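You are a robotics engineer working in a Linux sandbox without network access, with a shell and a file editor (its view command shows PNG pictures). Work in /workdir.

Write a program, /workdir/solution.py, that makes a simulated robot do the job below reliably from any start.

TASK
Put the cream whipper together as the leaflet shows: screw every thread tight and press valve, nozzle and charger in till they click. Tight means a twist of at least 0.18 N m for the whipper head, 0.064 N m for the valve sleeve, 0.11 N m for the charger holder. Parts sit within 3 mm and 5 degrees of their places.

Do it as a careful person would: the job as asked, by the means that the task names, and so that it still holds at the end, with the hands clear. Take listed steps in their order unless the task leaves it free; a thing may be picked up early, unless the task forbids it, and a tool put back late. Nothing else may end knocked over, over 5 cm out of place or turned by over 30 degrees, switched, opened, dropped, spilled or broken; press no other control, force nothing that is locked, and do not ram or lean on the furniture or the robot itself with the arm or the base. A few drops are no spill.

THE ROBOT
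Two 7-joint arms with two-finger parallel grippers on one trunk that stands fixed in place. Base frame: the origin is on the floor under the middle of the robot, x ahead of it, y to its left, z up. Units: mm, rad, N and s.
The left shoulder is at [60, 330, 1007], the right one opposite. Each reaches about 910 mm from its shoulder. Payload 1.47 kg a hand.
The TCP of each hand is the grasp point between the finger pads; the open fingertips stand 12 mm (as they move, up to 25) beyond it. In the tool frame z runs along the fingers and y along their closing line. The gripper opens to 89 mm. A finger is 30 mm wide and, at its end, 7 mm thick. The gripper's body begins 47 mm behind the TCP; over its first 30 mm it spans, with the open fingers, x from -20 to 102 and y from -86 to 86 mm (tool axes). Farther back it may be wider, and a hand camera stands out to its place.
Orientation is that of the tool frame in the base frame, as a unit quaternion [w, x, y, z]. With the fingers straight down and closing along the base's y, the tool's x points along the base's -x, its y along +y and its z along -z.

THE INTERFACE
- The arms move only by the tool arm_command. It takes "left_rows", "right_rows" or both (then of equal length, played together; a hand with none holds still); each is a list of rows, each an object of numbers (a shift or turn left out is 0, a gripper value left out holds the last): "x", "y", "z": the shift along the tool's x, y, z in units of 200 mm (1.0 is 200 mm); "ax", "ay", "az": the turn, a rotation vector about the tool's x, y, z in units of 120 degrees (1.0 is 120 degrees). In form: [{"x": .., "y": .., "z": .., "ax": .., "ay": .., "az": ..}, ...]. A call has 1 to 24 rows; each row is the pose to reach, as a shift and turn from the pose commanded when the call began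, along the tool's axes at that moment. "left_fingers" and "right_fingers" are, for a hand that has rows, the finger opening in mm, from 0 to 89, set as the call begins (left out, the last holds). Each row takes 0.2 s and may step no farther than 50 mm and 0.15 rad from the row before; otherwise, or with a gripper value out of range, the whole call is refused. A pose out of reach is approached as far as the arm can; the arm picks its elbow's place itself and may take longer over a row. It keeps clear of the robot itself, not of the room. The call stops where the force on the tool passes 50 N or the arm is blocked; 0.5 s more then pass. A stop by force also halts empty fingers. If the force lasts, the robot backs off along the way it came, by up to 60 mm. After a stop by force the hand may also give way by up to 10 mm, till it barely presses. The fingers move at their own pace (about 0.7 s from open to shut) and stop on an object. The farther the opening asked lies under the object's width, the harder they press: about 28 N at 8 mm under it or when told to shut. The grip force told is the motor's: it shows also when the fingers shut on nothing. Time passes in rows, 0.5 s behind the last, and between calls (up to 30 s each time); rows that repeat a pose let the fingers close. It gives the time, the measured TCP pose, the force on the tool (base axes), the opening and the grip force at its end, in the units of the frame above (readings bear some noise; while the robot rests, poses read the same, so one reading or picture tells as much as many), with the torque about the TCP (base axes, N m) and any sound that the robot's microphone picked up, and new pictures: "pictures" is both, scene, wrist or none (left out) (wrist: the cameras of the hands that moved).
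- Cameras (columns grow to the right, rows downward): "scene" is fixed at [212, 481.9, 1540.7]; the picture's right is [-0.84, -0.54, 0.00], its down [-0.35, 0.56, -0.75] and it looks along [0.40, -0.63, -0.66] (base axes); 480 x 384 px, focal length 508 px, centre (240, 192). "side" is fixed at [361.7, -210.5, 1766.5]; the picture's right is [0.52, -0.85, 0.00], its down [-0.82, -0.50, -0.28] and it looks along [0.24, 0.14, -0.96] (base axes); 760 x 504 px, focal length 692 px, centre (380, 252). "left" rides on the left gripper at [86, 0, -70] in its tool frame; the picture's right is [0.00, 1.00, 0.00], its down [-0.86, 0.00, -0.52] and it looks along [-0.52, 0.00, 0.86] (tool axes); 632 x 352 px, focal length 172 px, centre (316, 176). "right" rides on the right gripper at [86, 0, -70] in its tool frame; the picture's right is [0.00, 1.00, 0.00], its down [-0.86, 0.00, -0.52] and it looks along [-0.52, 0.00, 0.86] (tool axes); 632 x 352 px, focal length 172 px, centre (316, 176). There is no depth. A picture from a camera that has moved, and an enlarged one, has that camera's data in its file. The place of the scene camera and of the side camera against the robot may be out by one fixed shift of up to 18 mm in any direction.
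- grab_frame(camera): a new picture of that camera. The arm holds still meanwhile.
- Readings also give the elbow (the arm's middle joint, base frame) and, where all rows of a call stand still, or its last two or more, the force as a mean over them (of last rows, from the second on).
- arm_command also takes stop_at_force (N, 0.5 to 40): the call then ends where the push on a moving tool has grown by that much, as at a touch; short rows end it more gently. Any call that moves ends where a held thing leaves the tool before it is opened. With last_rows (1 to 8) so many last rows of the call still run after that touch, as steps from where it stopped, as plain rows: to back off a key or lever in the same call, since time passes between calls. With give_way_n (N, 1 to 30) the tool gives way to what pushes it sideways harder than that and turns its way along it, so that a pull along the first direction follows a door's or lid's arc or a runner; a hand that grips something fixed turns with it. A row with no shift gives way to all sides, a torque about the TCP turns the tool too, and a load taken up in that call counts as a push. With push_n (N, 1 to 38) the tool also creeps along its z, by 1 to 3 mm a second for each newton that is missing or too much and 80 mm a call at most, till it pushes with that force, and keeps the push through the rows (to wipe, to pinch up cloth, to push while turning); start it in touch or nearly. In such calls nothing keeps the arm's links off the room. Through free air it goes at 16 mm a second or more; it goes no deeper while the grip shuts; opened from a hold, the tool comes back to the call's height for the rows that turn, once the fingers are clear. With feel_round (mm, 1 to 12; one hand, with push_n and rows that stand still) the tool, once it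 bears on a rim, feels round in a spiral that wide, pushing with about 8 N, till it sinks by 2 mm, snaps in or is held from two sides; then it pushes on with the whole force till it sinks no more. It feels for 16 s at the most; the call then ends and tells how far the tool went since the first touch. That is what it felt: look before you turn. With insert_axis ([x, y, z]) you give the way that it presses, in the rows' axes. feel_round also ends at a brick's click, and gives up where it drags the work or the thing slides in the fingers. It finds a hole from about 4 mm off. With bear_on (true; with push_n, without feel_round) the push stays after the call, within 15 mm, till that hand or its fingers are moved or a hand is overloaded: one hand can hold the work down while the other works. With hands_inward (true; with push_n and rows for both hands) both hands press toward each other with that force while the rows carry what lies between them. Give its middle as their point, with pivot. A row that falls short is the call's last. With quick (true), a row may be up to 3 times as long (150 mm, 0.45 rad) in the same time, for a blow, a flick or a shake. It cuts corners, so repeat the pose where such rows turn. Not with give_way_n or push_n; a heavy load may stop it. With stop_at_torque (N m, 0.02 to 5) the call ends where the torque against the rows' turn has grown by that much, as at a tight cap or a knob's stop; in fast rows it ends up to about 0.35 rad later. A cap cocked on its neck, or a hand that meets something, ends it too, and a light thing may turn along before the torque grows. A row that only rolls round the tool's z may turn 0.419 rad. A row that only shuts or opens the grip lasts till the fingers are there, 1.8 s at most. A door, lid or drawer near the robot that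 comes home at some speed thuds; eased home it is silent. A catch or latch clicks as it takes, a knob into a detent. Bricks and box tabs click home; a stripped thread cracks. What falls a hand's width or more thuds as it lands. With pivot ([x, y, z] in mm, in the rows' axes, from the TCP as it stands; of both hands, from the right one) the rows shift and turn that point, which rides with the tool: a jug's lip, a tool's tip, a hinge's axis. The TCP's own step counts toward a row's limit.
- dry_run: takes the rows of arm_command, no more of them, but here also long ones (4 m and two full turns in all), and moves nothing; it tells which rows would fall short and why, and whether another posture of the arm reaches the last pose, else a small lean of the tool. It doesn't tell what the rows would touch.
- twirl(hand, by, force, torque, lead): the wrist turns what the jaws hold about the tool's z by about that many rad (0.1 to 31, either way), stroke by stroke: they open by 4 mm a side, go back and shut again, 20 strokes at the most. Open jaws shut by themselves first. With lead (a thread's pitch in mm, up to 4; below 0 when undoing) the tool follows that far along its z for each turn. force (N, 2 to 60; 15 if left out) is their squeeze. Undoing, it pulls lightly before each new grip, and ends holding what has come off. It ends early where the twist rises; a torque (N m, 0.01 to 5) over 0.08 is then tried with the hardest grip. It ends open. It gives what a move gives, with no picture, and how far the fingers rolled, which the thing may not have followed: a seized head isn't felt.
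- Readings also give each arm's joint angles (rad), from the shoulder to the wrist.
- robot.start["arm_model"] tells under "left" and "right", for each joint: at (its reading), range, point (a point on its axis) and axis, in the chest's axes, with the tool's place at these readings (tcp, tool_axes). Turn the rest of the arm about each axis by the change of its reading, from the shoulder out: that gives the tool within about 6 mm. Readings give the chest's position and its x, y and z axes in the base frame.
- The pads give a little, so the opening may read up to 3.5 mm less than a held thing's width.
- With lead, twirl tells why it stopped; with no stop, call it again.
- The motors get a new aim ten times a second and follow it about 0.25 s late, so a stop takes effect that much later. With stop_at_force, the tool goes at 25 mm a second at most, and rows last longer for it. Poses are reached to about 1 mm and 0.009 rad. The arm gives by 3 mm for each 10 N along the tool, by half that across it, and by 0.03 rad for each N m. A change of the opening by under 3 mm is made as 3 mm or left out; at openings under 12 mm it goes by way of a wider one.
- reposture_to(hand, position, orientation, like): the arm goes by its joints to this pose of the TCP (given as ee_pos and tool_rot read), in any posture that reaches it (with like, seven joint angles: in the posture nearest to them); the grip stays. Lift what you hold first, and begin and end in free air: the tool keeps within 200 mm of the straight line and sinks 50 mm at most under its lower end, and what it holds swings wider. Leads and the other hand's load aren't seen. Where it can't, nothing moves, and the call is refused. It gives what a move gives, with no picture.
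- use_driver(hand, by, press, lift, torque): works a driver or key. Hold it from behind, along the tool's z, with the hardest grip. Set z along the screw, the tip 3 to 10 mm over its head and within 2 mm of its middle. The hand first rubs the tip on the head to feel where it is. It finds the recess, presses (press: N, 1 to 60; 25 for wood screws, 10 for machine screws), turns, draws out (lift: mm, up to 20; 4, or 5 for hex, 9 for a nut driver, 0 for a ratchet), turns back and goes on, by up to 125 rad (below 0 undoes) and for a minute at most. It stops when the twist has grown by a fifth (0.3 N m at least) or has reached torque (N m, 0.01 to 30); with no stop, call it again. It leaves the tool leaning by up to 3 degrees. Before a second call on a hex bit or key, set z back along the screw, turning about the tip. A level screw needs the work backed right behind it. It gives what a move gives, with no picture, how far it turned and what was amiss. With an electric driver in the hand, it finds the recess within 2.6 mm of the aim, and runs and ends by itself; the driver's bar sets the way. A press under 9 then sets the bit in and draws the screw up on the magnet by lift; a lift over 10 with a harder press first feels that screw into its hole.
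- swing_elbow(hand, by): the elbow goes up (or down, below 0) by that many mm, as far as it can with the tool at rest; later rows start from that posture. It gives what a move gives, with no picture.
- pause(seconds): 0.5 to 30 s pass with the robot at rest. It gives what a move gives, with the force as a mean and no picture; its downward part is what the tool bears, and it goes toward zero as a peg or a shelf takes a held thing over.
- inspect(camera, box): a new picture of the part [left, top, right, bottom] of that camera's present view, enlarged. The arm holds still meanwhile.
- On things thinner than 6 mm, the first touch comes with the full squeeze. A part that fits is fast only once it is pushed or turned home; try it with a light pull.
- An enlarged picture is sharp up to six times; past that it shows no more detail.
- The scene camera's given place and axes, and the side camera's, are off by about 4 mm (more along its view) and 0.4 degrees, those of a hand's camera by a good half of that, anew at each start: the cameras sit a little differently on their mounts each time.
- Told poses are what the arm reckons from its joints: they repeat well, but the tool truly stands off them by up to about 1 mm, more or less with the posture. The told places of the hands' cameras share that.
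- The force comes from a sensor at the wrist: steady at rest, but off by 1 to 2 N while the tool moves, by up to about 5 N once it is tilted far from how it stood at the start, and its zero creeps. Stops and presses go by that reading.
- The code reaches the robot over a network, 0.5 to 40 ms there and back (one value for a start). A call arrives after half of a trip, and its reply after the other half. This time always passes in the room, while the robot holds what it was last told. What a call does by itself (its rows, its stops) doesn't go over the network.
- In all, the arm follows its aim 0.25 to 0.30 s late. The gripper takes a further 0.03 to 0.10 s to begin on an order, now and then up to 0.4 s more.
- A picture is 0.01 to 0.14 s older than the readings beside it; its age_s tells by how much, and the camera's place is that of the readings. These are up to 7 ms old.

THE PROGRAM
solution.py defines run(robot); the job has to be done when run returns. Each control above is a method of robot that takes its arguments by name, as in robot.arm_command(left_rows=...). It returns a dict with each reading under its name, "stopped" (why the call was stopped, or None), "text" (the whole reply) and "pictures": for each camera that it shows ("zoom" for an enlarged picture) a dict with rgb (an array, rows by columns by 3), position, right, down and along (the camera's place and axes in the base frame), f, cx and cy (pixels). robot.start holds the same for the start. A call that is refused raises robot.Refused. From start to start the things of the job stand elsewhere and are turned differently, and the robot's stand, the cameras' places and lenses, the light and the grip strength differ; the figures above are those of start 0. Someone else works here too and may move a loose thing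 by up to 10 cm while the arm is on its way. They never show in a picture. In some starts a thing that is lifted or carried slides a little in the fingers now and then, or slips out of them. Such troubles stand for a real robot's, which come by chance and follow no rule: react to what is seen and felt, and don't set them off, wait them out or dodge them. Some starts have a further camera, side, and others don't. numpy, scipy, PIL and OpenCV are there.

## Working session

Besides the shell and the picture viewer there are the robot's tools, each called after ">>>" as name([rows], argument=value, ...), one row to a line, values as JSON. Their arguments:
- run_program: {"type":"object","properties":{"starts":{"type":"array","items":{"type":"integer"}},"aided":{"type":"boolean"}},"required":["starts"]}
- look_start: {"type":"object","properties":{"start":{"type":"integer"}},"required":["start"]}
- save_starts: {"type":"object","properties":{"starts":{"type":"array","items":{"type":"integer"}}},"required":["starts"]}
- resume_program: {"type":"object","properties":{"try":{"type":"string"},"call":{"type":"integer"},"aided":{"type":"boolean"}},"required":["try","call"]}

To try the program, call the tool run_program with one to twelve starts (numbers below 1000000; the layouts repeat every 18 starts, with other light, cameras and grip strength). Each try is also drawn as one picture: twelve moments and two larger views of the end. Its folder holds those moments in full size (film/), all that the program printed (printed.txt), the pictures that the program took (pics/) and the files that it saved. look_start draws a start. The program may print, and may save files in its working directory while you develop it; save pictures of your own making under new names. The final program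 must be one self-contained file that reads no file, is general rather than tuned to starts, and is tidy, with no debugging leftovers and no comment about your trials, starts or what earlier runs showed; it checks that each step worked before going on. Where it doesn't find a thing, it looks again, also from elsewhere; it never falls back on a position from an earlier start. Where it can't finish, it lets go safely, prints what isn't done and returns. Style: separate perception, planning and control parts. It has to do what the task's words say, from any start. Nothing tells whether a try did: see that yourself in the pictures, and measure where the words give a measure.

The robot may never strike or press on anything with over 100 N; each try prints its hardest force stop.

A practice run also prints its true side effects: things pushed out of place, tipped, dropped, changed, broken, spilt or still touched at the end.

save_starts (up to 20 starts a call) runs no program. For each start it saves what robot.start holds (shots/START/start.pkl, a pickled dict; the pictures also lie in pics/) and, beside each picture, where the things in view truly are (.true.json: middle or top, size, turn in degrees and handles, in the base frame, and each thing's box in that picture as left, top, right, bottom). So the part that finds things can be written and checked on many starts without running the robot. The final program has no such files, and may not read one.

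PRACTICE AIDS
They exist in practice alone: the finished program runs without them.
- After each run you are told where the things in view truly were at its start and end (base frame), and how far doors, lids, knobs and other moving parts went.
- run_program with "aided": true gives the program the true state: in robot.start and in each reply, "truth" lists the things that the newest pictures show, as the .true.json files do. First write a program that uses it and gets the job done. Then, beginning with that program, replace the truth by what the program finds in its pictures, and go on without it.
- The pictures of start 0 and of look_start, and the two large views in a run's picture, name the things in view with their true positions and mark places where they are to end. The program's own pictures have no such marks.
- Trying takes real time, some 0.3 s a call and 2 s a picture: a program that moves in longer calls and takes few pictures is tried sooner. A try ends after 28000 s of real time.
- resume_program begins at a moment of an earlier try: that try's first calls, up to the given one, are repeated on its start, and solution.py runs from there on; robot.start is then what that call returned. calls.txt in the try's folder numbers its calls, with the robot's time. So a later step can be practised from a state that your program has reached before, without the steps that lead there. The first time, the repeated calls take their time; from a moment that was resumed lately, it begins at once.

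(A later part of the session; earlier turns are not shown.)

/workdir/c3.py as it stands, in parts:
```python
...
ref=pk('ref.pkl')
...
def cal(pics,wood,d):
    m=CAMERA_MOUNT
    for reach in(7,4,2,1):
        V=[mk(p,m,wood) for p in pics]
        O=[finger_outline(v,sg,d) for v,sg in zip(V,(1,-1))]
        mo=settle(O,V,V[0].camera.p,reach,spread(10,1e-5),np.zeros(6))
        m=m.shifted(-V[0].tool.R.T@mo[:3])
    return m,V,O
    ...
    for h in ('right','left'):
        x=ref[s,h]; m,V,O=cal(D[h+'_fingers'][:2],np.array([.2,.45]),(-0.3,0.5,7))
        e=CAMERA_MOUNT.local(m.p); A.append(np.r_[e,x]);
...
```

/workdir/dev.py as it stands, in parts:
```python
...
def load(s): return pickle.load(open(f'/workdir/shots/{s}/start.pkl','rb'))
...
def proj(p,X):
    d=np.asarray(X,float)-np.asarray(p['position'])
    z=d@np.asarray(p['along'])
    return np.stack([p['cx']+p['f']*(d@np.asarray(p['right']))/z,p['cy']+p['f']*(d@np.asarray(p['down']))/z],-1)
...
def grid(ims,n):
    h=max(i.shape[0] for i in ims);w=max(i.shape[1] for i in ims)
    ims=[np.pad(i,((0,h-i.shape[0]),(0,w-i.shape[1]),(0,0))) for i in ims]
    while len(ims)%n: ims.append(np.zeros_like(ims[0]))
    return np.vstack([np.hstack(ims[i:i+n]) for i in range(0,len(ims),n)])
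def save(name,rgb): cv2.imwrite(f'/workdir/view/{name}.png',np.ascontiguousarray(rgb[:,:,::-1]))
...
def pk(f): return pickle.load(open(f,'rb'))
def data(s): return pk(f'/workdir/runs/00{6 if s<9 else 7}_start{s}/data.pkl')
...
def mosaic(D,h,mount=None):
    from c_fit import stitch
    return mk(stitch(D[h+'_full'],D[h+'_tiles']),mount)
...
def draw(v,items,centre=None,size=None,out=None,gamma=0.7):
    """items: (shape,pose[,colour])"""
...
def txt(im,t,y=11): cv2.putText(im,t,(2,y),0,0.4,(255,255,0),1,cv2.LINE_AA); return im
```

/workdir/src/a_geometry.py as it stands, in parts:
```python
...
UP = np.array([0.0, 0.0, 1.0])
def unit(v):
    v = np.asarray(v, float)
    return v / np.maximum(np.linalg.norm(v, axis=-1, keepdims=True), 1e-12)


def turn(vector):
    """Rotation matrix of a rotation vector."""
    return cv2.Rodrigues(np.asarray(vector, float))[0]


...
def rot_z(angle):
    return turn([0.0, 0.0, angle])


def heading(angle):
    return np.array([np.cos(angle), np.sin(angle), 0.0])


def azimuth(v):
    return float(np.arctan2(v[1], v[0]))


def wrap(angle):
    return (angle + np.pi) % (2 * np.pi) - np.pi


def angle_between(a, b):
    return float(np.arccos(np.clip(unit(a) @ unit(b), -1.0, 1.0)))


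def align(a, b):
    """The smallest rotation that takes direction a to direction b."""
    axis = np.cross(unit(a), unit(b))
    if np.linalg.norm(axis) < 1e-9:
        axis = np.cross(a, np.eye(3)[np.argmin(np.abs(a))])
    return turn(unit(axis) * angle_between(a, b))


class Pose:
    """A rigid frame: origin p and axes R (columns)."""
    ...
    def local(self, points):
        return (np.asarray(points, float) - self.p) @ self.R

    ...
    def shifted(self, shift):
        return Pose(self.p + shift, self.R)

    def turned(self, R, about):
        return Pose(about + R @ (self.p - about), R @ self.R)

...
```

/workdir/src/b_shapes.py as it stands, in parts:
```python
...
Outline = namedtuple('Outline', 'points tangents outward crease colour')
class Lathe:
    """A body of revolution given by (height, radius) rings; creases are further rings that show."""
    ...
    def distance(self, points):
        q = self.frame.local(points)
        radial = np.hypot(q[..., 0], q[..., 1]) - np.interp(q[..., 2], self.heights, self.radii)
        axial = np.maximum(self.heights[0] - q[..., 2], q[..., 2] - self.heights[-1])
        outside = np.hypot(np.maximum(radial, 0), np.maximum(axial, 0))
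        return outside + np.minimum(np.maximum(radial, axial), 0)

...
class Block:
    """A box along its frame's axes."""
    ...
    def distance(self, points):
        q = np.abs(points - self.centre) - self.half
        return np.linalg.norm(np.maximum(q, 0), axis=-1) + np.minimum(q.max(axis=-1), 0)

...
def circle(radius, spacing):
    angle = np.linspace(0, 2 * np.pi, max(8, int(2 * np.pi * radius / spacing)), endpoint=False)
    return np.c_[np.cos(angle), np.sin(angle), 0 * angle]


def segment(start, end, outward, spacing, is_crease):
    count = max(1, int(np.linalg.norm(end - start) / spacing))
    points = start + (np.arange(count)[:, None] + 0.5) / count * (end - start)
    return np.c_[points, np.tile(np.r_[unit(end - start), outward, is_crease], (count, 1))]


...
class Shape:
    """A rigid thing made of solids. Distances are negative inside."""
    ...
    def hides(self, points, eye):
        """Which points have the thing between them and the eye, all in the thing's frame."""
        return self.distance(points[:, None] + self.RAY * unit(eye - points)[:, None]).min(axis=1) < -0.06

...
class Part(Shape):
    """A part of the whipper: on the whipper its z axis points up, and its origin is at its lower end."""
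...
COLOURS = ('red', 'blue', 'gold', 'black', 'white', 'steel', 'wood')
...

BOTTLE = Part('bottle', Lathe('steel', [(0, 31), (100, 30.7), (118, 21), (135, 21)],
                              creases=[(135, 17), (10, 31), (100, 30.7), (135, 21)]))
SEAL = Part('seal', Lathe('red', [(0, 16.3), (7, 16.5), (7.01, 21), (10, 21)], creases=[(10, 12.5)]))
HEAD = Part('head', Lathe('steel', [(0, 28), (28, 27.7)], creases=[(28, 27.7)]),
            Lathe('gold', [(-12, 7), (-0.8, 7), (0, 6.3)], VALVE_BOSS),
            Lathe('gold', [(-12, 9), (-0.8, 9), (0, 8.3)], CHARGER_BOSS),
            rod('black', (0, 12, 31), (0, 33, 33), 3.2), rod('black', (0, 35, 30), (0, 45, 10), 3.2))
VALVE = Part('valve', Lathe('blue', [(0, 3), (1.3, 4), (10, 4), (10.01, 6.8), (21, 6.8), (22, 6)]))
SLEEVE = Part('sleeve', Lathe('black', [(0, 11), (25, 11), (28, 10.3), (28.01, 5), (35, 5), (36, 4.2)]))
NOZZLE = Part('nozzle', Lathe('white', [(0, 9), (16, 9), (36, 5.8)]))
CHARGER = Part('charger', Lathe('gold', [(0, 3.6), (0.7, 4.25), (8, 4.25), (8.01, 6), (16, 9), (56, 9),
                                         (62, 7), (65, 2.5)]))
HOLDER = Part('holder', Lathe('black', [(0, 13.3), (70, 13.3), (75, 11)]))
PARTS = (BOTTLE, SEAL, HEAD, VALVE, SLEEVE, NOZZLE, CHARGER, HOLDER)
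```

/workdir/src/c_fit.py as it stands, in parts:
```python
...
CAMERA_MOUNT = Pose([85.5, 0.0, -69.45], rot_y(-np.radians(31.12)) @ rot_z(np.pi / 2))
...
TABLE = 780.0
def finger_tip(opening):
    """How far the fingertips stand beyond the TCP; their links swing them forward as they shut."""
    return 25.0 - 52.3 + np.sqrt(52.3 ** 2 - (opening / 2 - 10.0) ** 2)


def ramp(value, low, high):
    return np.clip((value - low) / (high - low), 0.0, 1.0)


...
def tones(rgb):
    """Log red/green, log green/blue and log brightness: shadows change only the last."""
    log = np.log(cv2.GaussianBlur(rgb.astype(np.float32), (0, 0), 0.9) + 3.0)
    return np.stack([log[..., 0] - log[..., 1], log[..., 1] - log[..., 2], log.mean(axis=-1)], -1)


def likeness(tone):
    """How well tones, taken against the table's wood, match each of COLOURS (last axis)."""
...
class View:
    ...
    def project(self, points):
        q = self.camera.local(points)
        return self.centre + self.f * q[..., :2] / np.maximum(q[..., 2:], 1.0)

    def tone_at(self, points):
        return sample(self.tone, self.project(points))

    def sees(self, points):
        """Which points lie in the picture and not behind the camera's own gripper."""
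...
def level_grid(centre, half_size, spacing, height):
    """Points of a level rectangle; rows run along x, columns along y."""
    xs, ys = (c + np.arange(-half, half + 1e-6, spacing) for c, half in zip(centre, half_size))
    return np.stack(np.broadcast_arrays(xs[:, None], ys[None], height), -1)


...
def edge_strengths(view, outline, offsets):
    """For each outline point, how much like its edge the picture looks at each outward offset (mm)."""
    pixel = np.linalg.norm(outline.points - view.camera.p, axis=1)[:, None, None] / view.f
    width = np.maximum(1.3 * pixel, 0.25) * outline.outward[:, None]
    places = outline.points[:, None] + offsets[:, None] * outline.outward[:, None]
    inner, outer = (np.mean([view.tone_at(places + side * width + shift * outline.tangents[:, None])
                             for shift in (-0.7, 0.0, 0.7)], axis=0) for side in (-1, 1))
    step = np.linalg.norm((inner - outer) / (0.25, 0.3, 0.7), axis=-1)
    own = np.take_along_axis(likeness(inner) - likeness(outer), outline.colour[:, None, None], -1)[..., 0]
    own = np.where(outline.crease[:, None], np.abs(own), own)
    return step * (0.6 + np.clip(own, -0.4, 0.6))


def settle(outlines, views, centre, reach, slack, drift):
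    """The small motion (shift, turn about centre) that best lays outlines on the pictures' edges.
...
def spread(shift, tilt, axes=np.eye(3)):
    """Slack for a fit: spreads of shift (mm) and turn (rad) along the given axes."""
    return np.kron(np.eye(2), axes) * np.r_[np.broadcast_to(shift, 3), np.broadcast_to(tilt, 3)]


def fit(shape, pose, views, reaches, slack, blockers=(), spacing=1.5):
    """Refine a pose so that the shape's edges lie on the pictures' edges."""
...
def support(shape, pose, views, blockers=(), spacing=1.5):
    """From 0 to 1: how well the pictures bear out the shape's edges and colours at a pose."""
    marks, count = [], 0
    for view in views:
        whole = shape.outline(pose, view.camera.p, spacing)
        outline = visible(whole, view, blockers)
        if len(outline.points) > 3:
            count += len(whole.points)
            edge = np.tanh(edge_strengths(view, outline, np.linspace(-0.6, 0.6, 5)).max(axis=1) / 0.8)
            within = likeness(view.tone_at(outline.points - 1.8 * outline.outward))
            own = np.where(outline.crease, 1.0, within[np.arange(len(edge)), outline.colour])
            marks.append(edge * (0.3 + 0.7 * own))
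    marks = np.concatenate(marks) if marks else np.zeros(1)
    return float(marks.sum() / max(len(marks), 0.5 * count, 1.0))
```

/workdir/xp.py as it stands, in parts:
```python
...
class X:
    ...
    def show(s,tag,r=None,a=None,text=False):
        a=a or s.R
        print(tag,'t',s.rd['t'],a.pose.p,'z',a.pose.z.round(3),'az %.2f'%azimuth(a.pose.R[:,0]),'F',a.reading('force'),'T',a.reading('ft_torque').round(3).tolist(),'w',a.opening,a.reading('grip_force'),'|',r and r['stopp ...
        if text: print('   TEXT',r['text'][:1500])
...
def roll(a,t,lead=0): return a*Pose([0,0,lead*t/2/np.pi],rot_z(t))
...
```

View /workdir/view/a.png

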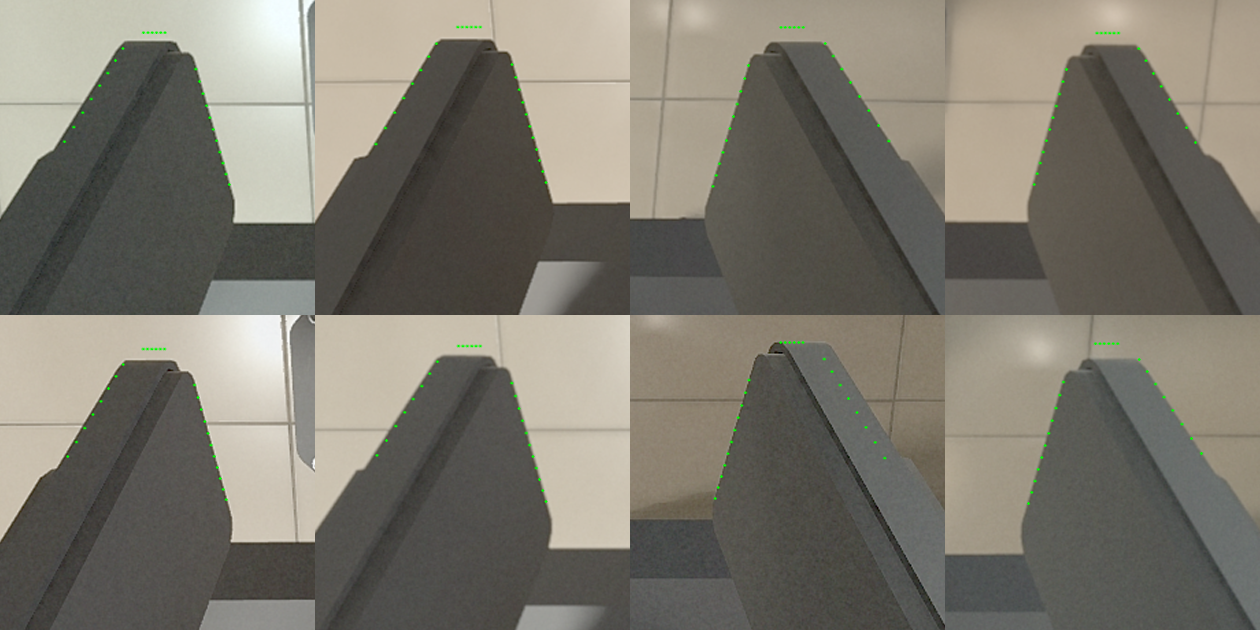

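```bash
cd /workdir; cat > c4.py <<'EOF'
from c3 import *
DD={s:data(s) for s in range(18)}
DD={s:{h:DD[s][h+'_fingers'][:2] for h in('left','right')} for s in DD}
for d in [(-2.3,0.5,7.5),(-2.3,0.8,8.0),(-1.8,0.8,8.0),(-1.8,0.4,8.0)]:
  A=[];R=[];ims=[]
  for s in range(18):
    for h in ('right','left'):
        x=ref[s,h]; m,V,O=cal(DD[s][h],np.array([.2,.45]),d)
        e=CAMERA_MOUNT.local(m.p); A.append(np.r_[e,x]);
        off=np.linspace(-2,2,81); r=[off[edge_strengths(v,o,off).argmax(1)] for v,o in zip(V,O)]
        R.append([np.median(k[a:b]) for k in r for a,b in((0,6),(6,11),(12,17),(17,21),(21,25))])
        if s in(1,8,9,12) : ims.append(draw(V[s%2],[(O[s%2],)],V[0].tool([5,(1-2*(s%2))*47,2]),230,315,0.5))
  A=np.array(A); print(d,A[:,:3].mean(0),A[:,:3].std(0)); d=A[:,:3]-A[:,3:6]; print(' diff',np.median(d,0),d.std(0)); print(' ',np.median(R,0),np.std(R,0))
save('a',grid(ims,4))
EOF
python c4.py
```

```text
(-2.3, 0.5, 7.5) [-0.27  0.83 -1.04] [1.37 1.47 2.81]
 diff [-0.18  0.43 -0.42] [0.76 1.02 1.05]
  [ 0.   -0.05 -0.05 -0.05 -0.04  0.1   0.   -0.05 -0.05  0.  ] [0.16 0.05 0.04 0.07 0.09 0.13 0.05 0.04 0.06 0.07]
(-2.3, 0.8, 8.0) [-0.27  0.61 -1.86] [1.38 1.48 2.83]
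 diff [-0.17  0.19 -1.24] [0.75 1.01 1.05]
  [ 0.05 -0.05 -0.05 -0.1  -0.06  0.15 -0.05 -0.1  -0.1  -0.05] [0.15 0.05 0.04 0.07 0.07 0.15 0.05 0.04 0.07 0.08]
(-1.8, 0.8, 8.0) [-0.27  0.46 -1.85] [1.37 1.49 2.82]
 diff [-0.18  0.04 -1.23] [0.76 1.03 1.05]
  [-0.07  0.    0.    0.    0.01  0.05  0.05  0.    0.    0.03] [0.17 0.05 0.04 0.07 0.08 0.12 0.05 0.04 0.05 0.06]
(-1.8, 0.4, 8.0) [-0.27  0.3  -1.24] [1.37 1.47 2.81]
 diff [-0.17 -0.11 -0.6 ] [0.75 1.01 1.05]
  [ 0.12 -0.1  -0.1  -0.15 -0.1   0.2  -0.1  -0.1  -0.12 -0.1 ] [0.13 0.05 0.04 0.06 0.06 0.16 0.06 0.04 0.07 0.08]
```

```bash
cd /workdir; cat > c5.py <<'EOF'
from c3 import *
import pickle
M={}
for s in range(18):
    D=data(s)
    for h in('left','right'): M[s,h]=cal(D[h+'_fingers'][:2],np.array([.2,.45]),(-1.6,0.4,7.5))[0]
pickle.dump({k:(m.p,m.R) for k,m in M.items()},open('mounts.pkl','wb'))
EOF
python c5.py; cat >> dev.py <<'EOF'
def over(s,D=None):
    from a_geometry import Pose
    D=D or data(s); M=pk('/workdir/mounts.pkl')
    return [mosaic(D,h,Pose(*M[s,h])) for h in('left','right')],D['truth']
EOF
cat > c6.py <<'EOF'
from dev import *
from c_fit import *
acc={z:[] for z in(790,796,802,808)}
for s in range(18):
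    V,T=over(s); b=T['board']; B=Pose(np.r_[b['centre'][:2],0],rot_z(np.radians(b['yaw']+90)))
    for z in acc:
        g=B(level_grid((0,55),(100,60),0.4,z))[::-1,::-1]
        for v in V: acc[z].append(v.tone_at(g)[...,2])
print(b)
ims=[]
for z in acc:
    im=np.clip(128+np.median(acc[z],0)*250,0,255).astype(np.uint8); im=np.dstack([im]*3)
    for k in range(0,501,50): im[k,::6]=(0,255,0); txt(im,str(100-k*0.4),k-2)
    for k in range(37,301,50): im[::6,k]=(0,255,0); cv2.putText(im,'%d'%round(115-k*.4),(k,495),0,0.35,(255,255,0))
    ims.append(im)
save('a',grid(ims,4))
EOF
python c6.py
```

```text
{'name': 'whipper parts board', 'centre': [608.0, 107.0, 794.0], 'size': [210.0, 170.0, 28.0], 'yaw': -86.0, 'tilt': 0, 'foot_top_z': [780.0, 808.0]}
```

View /workdir/view/a.png

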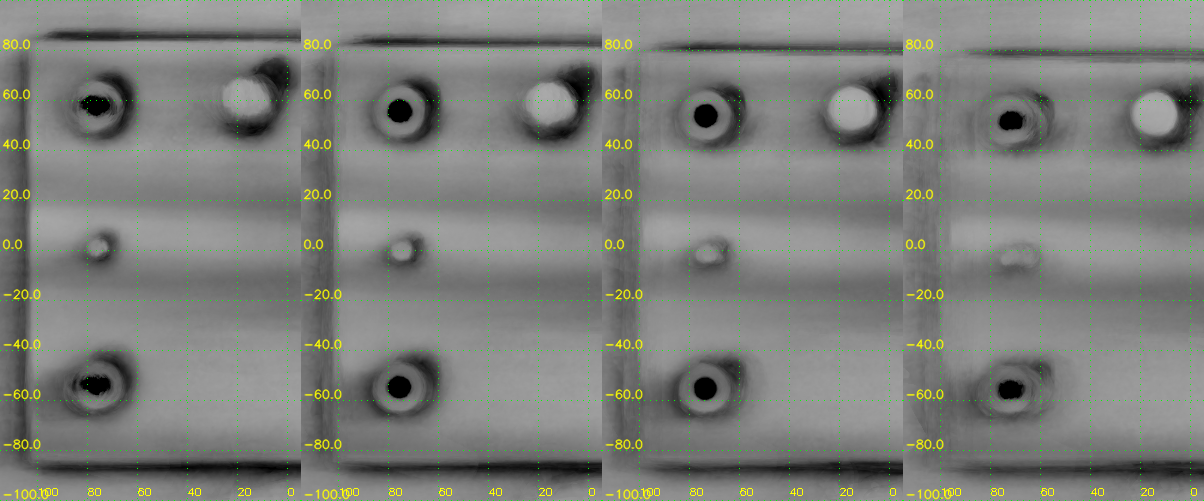

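```bash
cd /workdir; python - <<'EOF'
s=open('src/b_shapes.py').read()
s=s.replace("""BOTTLE = Part('bottle', Lathe('steel', [(0, 31), (100, 30.7), (118, 21), (135, 21)],
                              creases=[(135, 17), (10, 31), (100, 30.7), (135, 21)]))""","""BOTTLE = Part('bottle', Lathe('steel', [(0, 31), (100, 30.7), (118, 21), (135, 21)],
                              creases=[(10, 31), (100, 30.7), (135, 21)]),
              Lathe('black', [(135, 17), (135.1, 17)]))""")
s+="""BOARD = Shape('board', Block('wood', (-85, -105, 0), (85, 105, 10)),
              Lathe('wood', [(10, 10), (19.5, 10)], (55, 75, 0), creases=[(19.5, 4.6)]),
              Lathe('wood', [(10, 10), (19.5, 10)], (-55, 75, 0), creases=[(19.5, 4.6)]),
              Lathe('wood', [(10, 4.5), (16, 4.5)], (0, 75, 0)),
              Lathe('wood', [(10, 9.5), (28, 9.5)], (55, 15, 0), creases=[(28, 9.5)]))
"""
open('src/b_shapes.py','w').write(s)
EOF
cat > src/d_find.py <<'EOF'
from c_fit import *
# ---8<---
# ============================================================================ perception: finding things

Sighting = namedtuple('Sighting', 'pose support')


def finger_outline(view, side):
    """The tip, the inner edge and the outer edge of one open finger."""
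    edges = [((15, 3, -1.6), (15, 6, -1.6), (0, 0, 1), 0.5), ((11, 0.4, -1), (-11, 0.4, -1), (0, -1, 0), 2.0),
             ((15, 7.5, -2), (15, 7.5, -18), (0, 1, 0), 2.0)]
    root, mirror = np.array([0, view.opening / 2, finger_tip(view.opening)]), np.array([1, side, 1])
    rows = np.vstack([segment((root + a) * mirror, (root + b) * mirror, out * mirror, spacing, False)
                      for a, b, out, spacing in edges])
    points, tangents = view.tool(rows[:, :3]), rows[:, 3:6] @ view.tool.R.T
    normal = unit(np.cross(tangents, points - view.camera.p))
    normal *= np.sign(np.sum(normal @ view.tool.R * rows[:, 6:9], axis=1))[:, None]
    return Outline(points, tangents, normal, rows[:, 9] > 0, np.full(len(rows), COLOURS.index('black')))


def calibrate_mount(views):
    """The camera's true place on the hand, from a picture of each finger, and how well the fingers show."""
    mount = CAMERA_MOUNT
    outlines = [finger_outline(view, side) for view, side in zip(views, (1, -1))]
    for reach in (7.0, 4.0, 2.0, 1.0):
        motion = settle(outlines, views, views[0].camera.p, reach, spread(10.0, 1e-5), np.zeros(6))
        mount = mount.shifted(-motion[:3] @ views[0].tool.R)
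        for view in views:
            view.camera = view.tool * mount
    marks = [edge_strengths(view, outline, np.linspace(-0.2, 0.2, 3)).max(axis=1) > 0.3
             for view, outline in zip(views, outlines)]
    return mount, float(np.mean(marks))


def level_map(views, grid, measure):
    """A measure of the tones at grid points, averaged over the views that see them."""
    seen = [view.sees(grid) for view in views]
    total = sum(measure(view.tone_at(grid)) * mask for view, mask in zip(views, seen))
    return (total / np.maximum(sum(seen), 1)).astype(np.float32)


def saturation(tone):
    return tone[..., 0] + tone[..., 1]


def find_table(views):
    """Where the table's top begins (x) and where it ends on the left (y)."""
    def border(profiles):
        step = ndimage.convolve1d(profiles, [1.0] * 4 + [0.0] + [-1.0] * 4, axis=0, mode='nearest')
        return int(np.percentile(step, 35, axis=1).argmax())
    grid = level_grid((460.0, -120.0), (150.0, 240.0), 1.5, TABLE)
    front = grid[border(level_map(views, grid, saturation)), 0, 0]
    grid = level_grid((front + 130.0, 280.0), (120.0, 200.0), 1.5, TABLE)[:, ::-1]
    return front, grid[0, border(level_map(views, grid, saturation).T), 1]


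def find_back(views, front, left, known):
    """Points along the table where the things that stand at its back begin."""
    grid = level_grid((front + 290.0, left - 450.0), (130.0, 440.0), 4.0, TABLE + 5.0)
    taken = np.ones(grid.shape[:2], bool)
    for view in views:
        tone, points = view.tone_at(grid), grid.reshape(-1, 3)
        sharp = ndimage.morphological_gradient(tone[..., 2], 3) > 0.35
        hidden = np.any([shape.hides(pose.local(points), pose.local(view.camera.p)) for shape, pose in known], axis=0)
        taken &= (saturation(tone) < -0.36) | sharp | ~view.sees(grid) | hidden.reshape(taken.shape)
    taken = ndimage.binary_opening(ndimage.binary_closing(np.pad(taken, 12, 'edge'), np.ones((3, 3))), np.ones((9, 21)))
    taken = taken[12:-12, 12:-12]
    taken[-1] = True
    return grid[taken.argmax(axis=0), np.arange(grid.shape[1])]


def find_board(views, centre, half_size):
    """The parts board, by its four straight sides."""
    best, spacing = [], 2.0
    half = BOARD.solids[0].half[:2]
    for yaw in np.radians(np.arange(-12.0, 13.0, 2.0)):
        frame = Pose(np.r_[centre[:2], 0.0], rot_z(yaw))
        grid = frame(level_grid((0.0, 0.0), half_size + half, spacing, TABLE + 10.0))
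        bright, score = level_map(views, grid, lambda tone: tone[..., 2]), 1.0
        for axis in (0, 1):
            edge = ndimage.maximum_filter1d(np.minimum(np.abs(np.gradient(bright, axis=axis)), 0.06), 2, axis)
            side = ndimage.uniform_filter1d(edge, int(2 * half[1 - axis] / spacing), 1 - axis)
            for sign in (1, -1):
                score = score * np.roll(side, sign * int(round(half[axis] / spacing)), axis)
        rim = (half / spacing).astype(int)
        inner = score[rim[0]:-rim[0], rim[1]:-rim[1]]
        place = grid[tuple(np.unravel_index(inner.argmax(), inner.shape) + rim)]
        best.append((inner.max(), Pose(place - 10.0 * UP, frame.R)))
    pose = max(best, key=lambda entry: entry[0])[1]
    pose = fit(BOARD, pose, views, (5.0, 3.0, 2.0), spread((8, 8, 0.05), (1e-4, 1e-4, 0.1)), spacing=3.0)
    return Sighting(pose, support(BOARD, pose, views, spacing=3.0))


def peaks(score, count, radius):
    """The highest separate peaks of a map."""
    top = (score == ndimage.maximum_filter(score, 2 * radius + 1)) & (score > 0.1)
    return np.argwhere(top)[np.argsort(-score[top])[:count]]


def match(image, inside):
    """How well a colour map is filled inside a mask and empty just around it."""
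    around = ndimage.binary_dilation(inside, iterations=4) & ~ndimage.binary_dilation(inside)
    return cv2.filter2D(image, -1, (inside / inside.sum() - 0.8 * around / around.sum()).astype(np.float32),
                        borderType=cv2.BORDER_CONSTANT)


def guesses(part, views, centre, half_size, allowed, count):
    """Rough poses of a part from its colour, seen as if from straight above."""
    spacing, found = 1.5, []
    marker = part.solids[-1] if part is BOTTLE else part.solids[0]
    colour = COLOURS.index(marker.colour)
    patch = level_grid((0.0, 0.0), 2 * [spacing * np.ceil(max(part.length / 2, part.radius) / spacing + 6)], spacing, 0.0)
    rests = {marker.heights[-1]: [(np.eye(3), marker.distance(patch + (marker.heights[-1] - 0.01) * UP) < 0)]}
    if part.length > 2 * part.radius and part is not BOTTLE:
        sideways = [align(UP, heading(yaw)) for yaw in np.linspace(0, 2 * np.pi, 24, endpoint=False)]
        rests[part.radius] = [(R, marker.distance(patch @ R + part.middle) < 0) for R in sideways]
    for height, poses in rests.items():
        floor = TABLE + (0.0 if part is BOTTLE else 4.0)
        grid = level_grid(centre[:2], half_size, spacing, floor + height)
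        image = level_map(views, grid, lambda tone: likeness(tone)[..., colour])
        scores = np.array([match(image, inside) for _, inside in poses])
        for row, column in peaks(scores.max(axis=0) * allowed(grid), count, 8):
            R, place = poses[scores[:, row, column].argmax()][0], grid[row, column]
            middle = place if len(poses) > 1 else place + (part.length / 2 - height) * UP
            found.append((scores[:, row, column].max(), Pose(middle - R @ part.middle, R)))
    return [pose for score, pose in found if score > 0.55 * max(score for score, _ in found)]


def variants(part, pose):
    """Poses that look much like a pose, to be told apart by fitting each."""
    if part is BOTTLE:
        turns = [np.eye(3)]
    elif part is HEAD:
        turns = [rot_z(yaw) for yaw in np.linspace(0, 2 * np.pi, 12, endpoint=False)]
    elif part is SEAL:
        turns = [np.eye(3)] + [turn(0.45 * heading(yaw)) for yaw in np.linspace(0, 2 * np.pi, 4, endpoint=False)]
    else:
        turns = [np.eye(3), turn(np.pi * (UP if abs(pose.z[2]) < 0.7 else heading(0.0)))]
    return [pose.turned(R, pose(part.middle)) for R in turns]


def refine(part, starts, views, blockers, reach=7.0):
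    """The best fit of a part from several starting poses, and the other fits."""
    slack = spread((10, 10, 0.05), 1e-4) if part is BOTTLE else spread(8.0, 0.3)
    rough = [fit(part, pose, views, (reach, 4.0), slack, blockers, 3.0) for pose in starts]
    rough.sort(key=lambda pose: -support(part, pose, views, blockers, 3.0))
    fine = [fit(part, pose, views, (4.0, 2.0, 1.5), slack, blockers) for pose in rough[:4]]
    return sorted((Sighting(pose, support(part, pose, views, blockers)) for pose in fine), key=lambda s: -s.support)


def locate(part, views, centre, half_size, allowed, blockers=(), count=3):
    """Sightings of a part within a level rectangle, the best first."""
    found = []
    for guess in guesses(part, views, centre, half_size, allowed, count):
        found += refine(part, variants(part, guess), views, blockers)
    return sorted(found, key=lambda sighting: -sighting.support)
EOF
cat > c7.py <<'EOF'
from dev import *
from d_find import *
import time,sys,pickle
ims=[];OUT={}
for s in map(int,sys.argv[1:]):
    V,T=over(s); t0=time.time()
    front,left=find_table(V)
    allowed=lambda g:(g[...,0]>front)&(g[...,0]<front+290)&(g[...,1]<left)
    centre,half=np.array([front+140,left-330]),np.array([190.,380.]); known=[]; line=''
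    for P in PARTS:
        f=locate(P,V,centre,half,allowed,known[:1])
        if not f: line+=' %s NONE'%P.name; continue
        p=f[0].pose; c=p(P.middle+([0,9,6] if P is HEAD else 0)); known.append((P,p))
        rival=[g.support for g in f if np.linalg.norm(g.pose(P.middle)-p(P.middle))>10]; flip=[g.support for g in f if g.pose.z@p.z<0 and np.linalg.norm(g.pose(P.middle)-p(P.middle))<10]
        t=T.get(P.name); e=np.linalg.norm(c-t['centre']) if t else -1; dt=np.degrees(angle_between(p.z,UP))-t['tilt'] if t else 0
        line+=' %s %d/%d/%d e%.0f%s'%(P.name[:3],100*f[0].support,100*max(rival+[0]),100*max(flip+[0]),e,' t%.0f'%dt if abs(dt)>5 else '')
        if P is HEAD: line+=' y%.0f'%np.degrees(wrap(azimuth(p.R[:,0])-np.radians(t['yaw'])))
    b=find_board(V,centre,np.array([80.,260.])); back=find_back(V,front,left,known); known.append((BOARD,b.pose))
    print(s,'%d %d'%(front,left),line,'board %d e%.0f y%.0f'%(100*b.support,np.linalg.norm(b.pose.p[:2]-T['board']['centre'][:2]),np.degrees(azimuth(b.pose.R[:,0]))-T['board']['yaw']-90),'%.0fs'%(time.time()-t0))
    OUT[s]=dict(front=front,left=left,back=back,poses={P.name:(p.p,p.R) for P,p in known})
    v=V[1]; im=draw(v,known)
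    for u in v.project(back): cv2.circle(im,tuple(np.round(u).astype(int)),3,(255,0,0),-1)
    for u in v.project(np.r_[level_grid((front,0),(0,600),10,780.)[0],level_grid((650,left),(200,0),10,780.)[:,0]]): cv2.circle(im,tuple(np.round(u).astype(int)),3,(0,0,255),-1)
    ims.append(cv2.resize(im,(632,352),interpolation=cv2.INTER_AREA))
    pickle.dump(OUT[s],open(f'view/scene{s}.pkl','wb'))
save('a',grid(ims[:6],2))
EOF
python c7.py 0 1 2 3 4 5
```

```text
0 448 278  bot 64/21/0 e1 sea 95/0/0 e3 t11 hea 74/18/0 e2 y2 val 87/0/57 e2 t7 sle 55/54/44 e2 noz 91/72/63 e2 cha 89/27/68 e0 hol 59/33/59 e4 t-16 board 40 e1 y0 11s
1 499 180  bot 52/0/0 e1 sea 93/0/0 e1 hea 75/20/0 e3 y-1 val 87/50/0 e1 t8 sle 70/48/61 e1 noz 86/49/61 e1 cha 81/62/63 e2 hol 71/20/68 e2 board 39 e1 y-1 11s
2 398 230  bot 58/17/0 e1 sea 97/0/0 e1 hea 69/15/0 e3 y0 val 91/0/61 e2 sle 56/54/52 e173 t11 noz 92/65/63 e2 cha 70/59/63 e3 t-6 hol 63/22/61 e1 board 45 e2 y0 11s
3 499 231  bot 50/0/0 e1 sea 80/0/0 e3 t19 hea 61/28/0 e2 y-1 val 76/0/50 e1 sle 53/51/47 e272 noz 60/37/55 e5 cha 77/26/68 e9 hol 49/0/48 e1 board 34 e2 y-0 11s
4 445 180  bot 52/17/0 e1 sea 94/0/0 e3 hea 73/0/0 e2 y-0 val 66/0/52 e3 sle 59/48/56 e1 noz 83/48/64 e2 cha 85/72/69 e1 hol 45/18/43 e4 board 43 e0 y0 10s
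5 397 278  bot 49/20/0 e3 sea 86/0/0 e4 hea 74/15/0 e5 y-2 val 91/0/67 e6 t8 sle 56/51/33 e2 noz 89/56/64 e3 cha 79/40/61 e2 t-5 hol 66/0/63 e3 board 40 e2 y-0 11s
```

View /workdir/view/a.png

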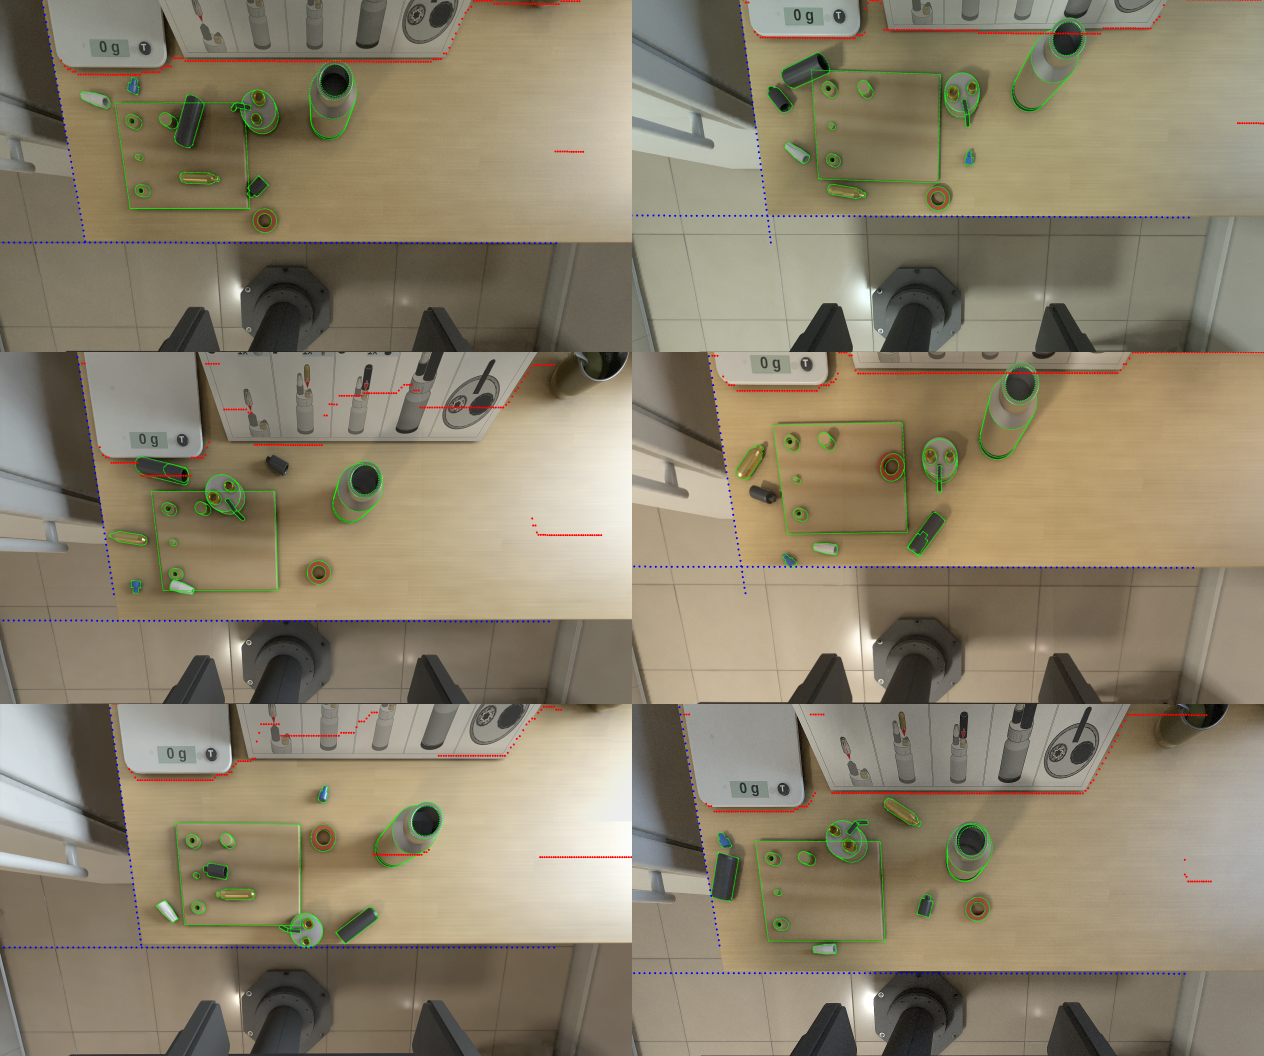

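```bash
cd /workdir; python - <<'EOF'
from dev import *
from c_fit import *
ims=[]
for s in (1,2):
    S=load(s); sc=pk(f'view/scene{s}.pkl'); f,l=sc['front'],sc['left']
    V,T=over(s); v=V[0]
    p=S['pictures']['scene']; a=cv2.resize((255*(p['rgb']/255.)**.7).astype(np.uint8),None,fx=1.1,fy=1.1); b=(255*(v.rgb/255.)**.6).astype(np.uint8)[:,:1050]; b=cv2.resize(b,None,fx=.4,fy=.4,interpolation=cv2.INTER_AREA)
    for (du,dv,col) in ((100,100,(255,0,0)),(0,100,(0,255,0)),(50,150,(0,0,255))):
        P=np.array([[f+du,l+dv,z] for z in range(0,1500,20)],float)
        for u in proj(p,P)*1.1: cv2.circle(a,tuple(np.round(u).astype(int)),1,col,-1)
        for u in v.project(P[:55])*.4: cv2.circle(b,tuple(np.round(u).astype(int)),1,col,-1)
    ims.append(np.hstack([a,b[:a.shape[0]]]))
save('a',grid(ims,1))
EOF
```

```text
(no output)
```

View /workdir/view/a.png

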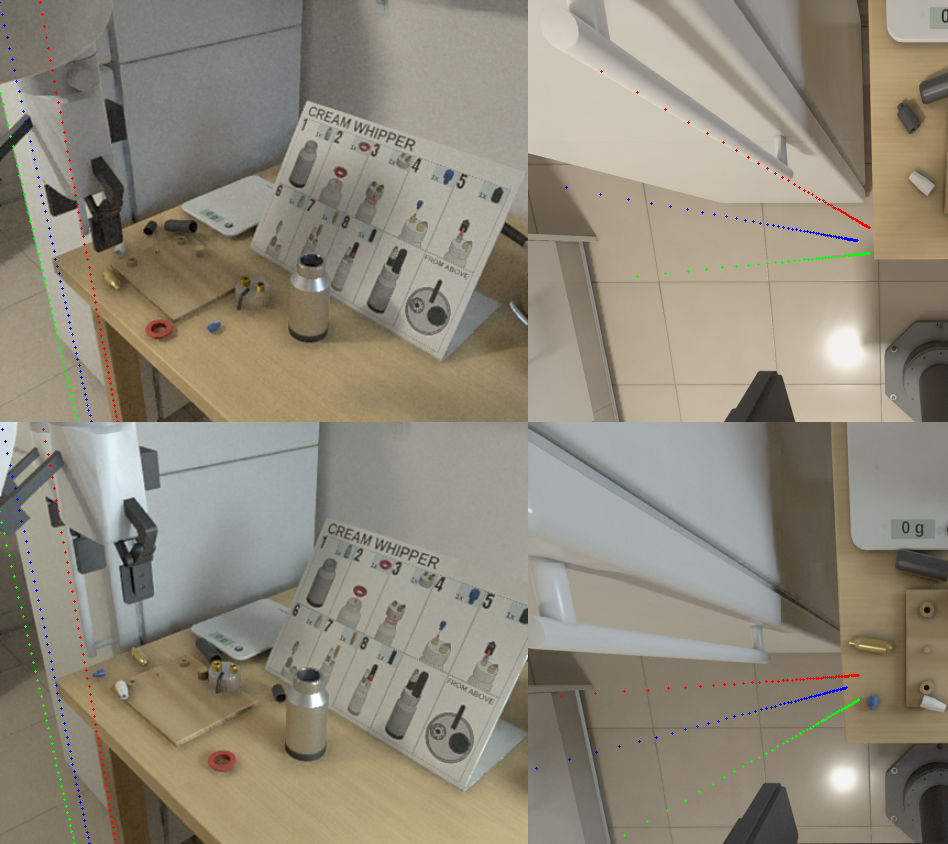

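```bash
cd /workdir; python - <<'EOF'
from dev import *
from c_fit import *
ims=[]
for s in (3,4,0,9):
    V,T=over(s)
    for n in ('holder','sleeve'):
      for v in V:
        u=tuple(v.project(np.array(T[n]['centre']))); k=150
        L=likeness(v.tone)
        a=(255*(cv2.getRectSubPix(v.rgb,(k,k),u)/255.)**.6).astype(np.uint8)
        b=cv2.getRectSubPix(np.ascontiguousarray((L[...,[2,3,4]]*255).astype(np.uint8)),(k,k),u)
        ims+=[a,b]
save('a',grid(ims,8))
EOF
```

```text
(no output)
```

View /workdir/view/a.png

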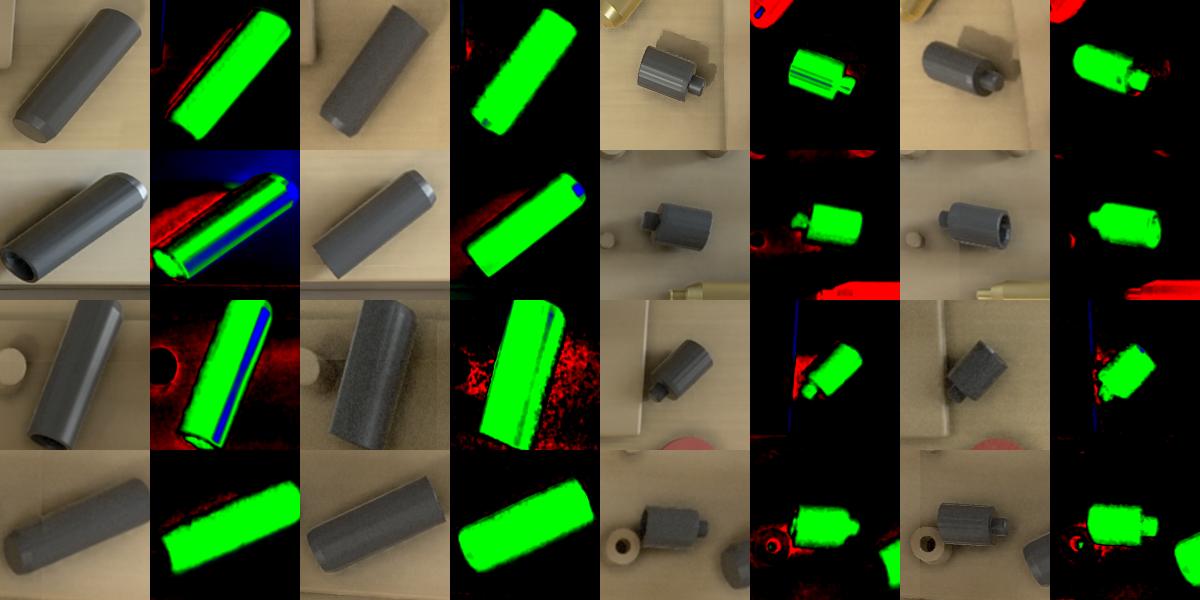

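```bash
cd /workdir; python - <<'EOF'
s=open('src/c_fit.py').read()
s=s.replace("0.9) + 3.0)","0.9) + 6.0)").replace("np.maximum(1.3 * pixel, 0.25)","np.maximum(1.7 * pixel, 0.3)")
s=s.replace("""            within = likeness(view.tone_at(outline.points - 1.8 * outline.outward))
            own = np.where(outline.crease, 1.0, within[np.arange(len(edge)), outline.colour])
            marks.append(edge * (0.3 + 0.7 * own))""","""            inner, outer = (likeness(view.tone_at(outline.points + side * outline.outward)) for side in (-2.2, 2.2))
            own = np.where(outline.crease, 1.0, (inner - outer)[np.arange(len(edge)), outline.colour])
            marks.append(np.sqrt(edge) * (0.25 + 0.75 * ramp(own, 0.0, 0.6)) * ramp(edge, 0.05, 0.25))""")
open('src/c_fit.py','w').write(s)
s=open('src/d_find.py').read()
a=s.index('def find_back'); b=s.index('def find_board')
s=s[:a]+'''def find_back(views, front, left, known):
    """Points, from right to left, where the things that stand at the back of the table begin."""
    grid = level_grid((front + 300.0, left - 450.0), (130.0, 444.0), 3.0, TABLE + 3.0)
    points, steps = grid.reshape(-1, 3), []
    for view in views:
        hidden = np.any([shape.hides(pose.local(points), pose.local(view.camera.p)) for shape, pose in known], axis=0)
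        unseen = ndimage.binary_dilation(hidden.reshape(grid.shape[:2]) | ~view.sees(grid), np.ones((9, 3)))
        step = ndimage.convolve1d(saturation(view.tone_at(grid)), [-0.25] * 4 + [0] + [0.25] * 4, axis=0)
        steps.append(np.where(unseen, -1.0, step))
    step = np.max(steps, axis=0)
    begins = (step > 0.12) & (step >= ndimage.maximum_filter1d(step, 7, axis=0))
    begins[-1] = True
    rows = ndimage.minimum_filter1d(ndimage.median_filter(begins.argmax(axis=0), 45), 9)
    return grid[rows, np.arange(grid.shape[1])]


'''+s[b:]
s=s.replace('''def locate(part, views, centre, half_size, allowed, blockers=(), count=3):
    """Sightings of a part within a level rectangle, the best first."""
    found = []
    for guess in guesses(part, views, centre, half_size, allowed, count):
        found += refine(part, variants(part, guess), views, blockers)
    return sorted(found, key=lambda sighting: -sighting.support)''','''def locate(part, views, centre, half_size, on_table, others):
    """Sightings of a part within a level rectangle, the best first; others are the things already known."""
    def vacant(points):
        gaps = [shape.distance(pose.local(points)) for shape, pose in others if shape.colour == part.colour]
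        return on_table(points) & (np.min(gaps, axis=0) > 2.0 if gaps else True)
    blockers = [(shape, pose) for shape, pose in others if shape.radius > 25.0]
    found = []
    for guess in guesses(part, views, centre, half_size, vacant, 3):
        found += refine(part, variants(part, guess), views, blockers)
    return sorted((s for s in found if vacant(s.pose(part.middle))), key=lambda sighting: -sighting.support)''')
open('src/d_find.py','w').write(s)
s=open('c7.py').read()
s=s.replace("for P in PARTS:","for P in (BOTTLE,HEAD,SEAL,HOLDER,CHARGER,SLEEVE,NOZZLE,VALVE):").replace("allowed,known[:1])","allowed,known)")
s=s.replace("ims.append(cv2.resize(im,(632,352),interpolation=cv2.INTER_AREA))","ims.append(cv2.resize(im[:650],(316,108),interpolation=cv2.INTER_AREA))").replace("grid(ims[:6],2)","grid(ims,4)").replace(",3,(255,0,0),-1",",7,(255,0,0),-1")
open('c7.py','w').write(s)
EOF
python c7.py $(seq 0 17)
```

```text
0 448 278  bot 71/25/0 e1 hea 80/16/0 e2 y2 sea 97/0/0 e3 t12 hol 72/39/72 e5 t-15 cha 94/75/0 e0 sle 67/60/53 e2 noz 96/79/70 e2 val 93/0/63 e2 t7 board 23 e1 y0 12s
1 499 180  bot 57/0/0 e1 hea 81/20/0 e3 y-0 sea 95/0/0 e1 hol 89/22/85 e2 cha 92/72/72 e2 sle 91/26/79 e1 noz 91/56/67 e1 val 91/50/0 e1 t8 board 22 e1 y-0 12s
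2 398 230  bot 63/18/0 e1 hea 78/13/0 e3 y0 sea 97/0/0 e1 hol 81/22/78 e1 cha 83/69/76 e4 t-6 sle 61/54/45 e3 noz 97/72/72 e2 val 93/0/63 e2 board 31 e1 y0 12s
3 499 231  bot 60/0/0 e1 hea 69/0/0 e2 y-1 sea 85/0/0 e3 t18 hol 65/0/63 e2 cha 88/21/75 e8 sle 67/58/66 e10 t6 noz 66/66/49 e250 t-74 val 81/0/57 e1 board 18 e2 y-0 11s
4 445 180  bot 59/19/0 e1 hea 79/0/0 e1 y0 sea 97/0/0 e3 hol 56/32/54 e3 cha 91/76/74 e1 sle 75/59/72 e1 t-6 noz 92/47/70 e1 val 75/0/53 e2 board 26 e1 y0 10s
5 398 278  bot 62/19/0 e1 hea 81/18/0 e5 y-2 sea 92/0/0 e4 hol 78/0/77 e2 cha 83/47/70 e0 sle 69/13/39 e2 noz 97/65/71 e3 val 95/0/69 e5 t7 board 23 e2 y0 12s
6 497 327  bot 71/0/0 e2 hea 86/18/0 e2 y2 sea 97/0/0 e2 hol 63/0/62 e1 cha 73/44/66 e9 sle 65/41/48 e1 noz 96/76/77 e1 val 92/0/90 e1 board 26 e1 y-0 12s
7 448 377  bot 58/15/0 e3 hea 73/20/0 e6 t8 y-1 sea 84/0/0 e5 t6 hol 70/64/63 e8 t9 cha 79/21/69 e2 sle 62/62/61 e7 t-10 noz 72/61/63 e5 t-87 val 80/0/80 e10 t-12 board 20 e2 y-0 12s
8 499 230  bot 65/0/0 e1 hea 67/17/0 e3 y-1 sea 90/0/0 e1 t-11 hol 69/24/66 e4 cha 71/46/56 e2 sle 65/48/57 e1 noz 75/63/60 e6 val 74/0/69 e7 t85 board 23 e3 y-0 11s
9 497 179  bot 60/14/0 e1 hea 80/16/0 e2 t9 y-0 sea 95/0/0 e2 hol 73/34/73 e2 cha 81/32/74 e10 sle 77/61/62 e2 t-9 noz 93/59/66 e2 val 99/0/70 e2 board 21 e2 y-0 12s
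10 448 378  bot 71/0/0 e1 hea 79/10/0 e1 y-1 sea 97/0/0 e2 hol 69/30/69 e2 cha 87/34/69 e1 sle 69/55/59 e6 t86 noz 95/50/73 e1 val 92/0/49 e1 board 23 e0 y0 12s
11 449 378  bot 70/0/0 e1 hea 80/15/0 e2 y1 sea 97/0/0 e1 hol 74/0/73 e1 cha 92/36/70 e1 sle 65/37/63 e3 t7 noz 92/59/64 e2 val 91/51/73 e1 t-6 board 19 e1 y-0 12s
12 499 378  bot 70/0/0 e2 hea 75/19/0 e1 t5 y0 sea 91/0/0 e3 t7 hol 81/0/76 e3 cha 83/11/64 e4 sle 58/30/38 e3 noz 78/48/71 e5 val 81/0/60 e2 board 24 e2 y0 12s
13 497 231  bot 50/20/0 e4 hea 22/20/0 e600 t14 y138 sea 98/0/0 e12 hol 68/63/0 e16 cha 96/55/65 e14 sle 85/81/46 e9 noz 93/63/71 e15 val 85/59/61 e7 t85 board 14 e2 y-0 12s
14 497 327  bot 69/0/0 e1 hea 77/21/0 e1 y1 sea 96/0/0 e4 hol 69/0/66 e1 cha 85/56/75 e4 sle 65/12/43 e2 t8 noz 81/41/69 e4 val 92/0/51 e3 t5 board 20 e1 y-0 11s
15 448 279  bot 66/19/0 e1 hea 81/16/0 e3 y-0 sea 97/0/0 e3 hol 86/0/82 e5 cha 86/48/68 e3 sle 60/49/53 e4 noz 96/79/70 e2 val 89/0/66 e3 t5 board 26 e1 y0 12s
16 494 228  bot 50/0/0 e1 hea 69/0/0 e8 t6 y-2 sea 94/0/0 e6 hol 74/22/72 e2 cha 74/17/54 e7 sle 60/41/47 e6 noz 68/45/66 e7 t70 val 85/0/85 e6 t-88 board 24 e3 y-0 12s
17 449 329  bot 70/20/0 e1 hea 74/16/0 e4 t6 y1 sea 97/0/0 e2 hol 86/0/78 e2 cha 73/15/54 e1 sle 79/22/47 e2 noz 92/43/66 e1 val 84/0/47 e4 board 19 e1 y-0 11s
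```

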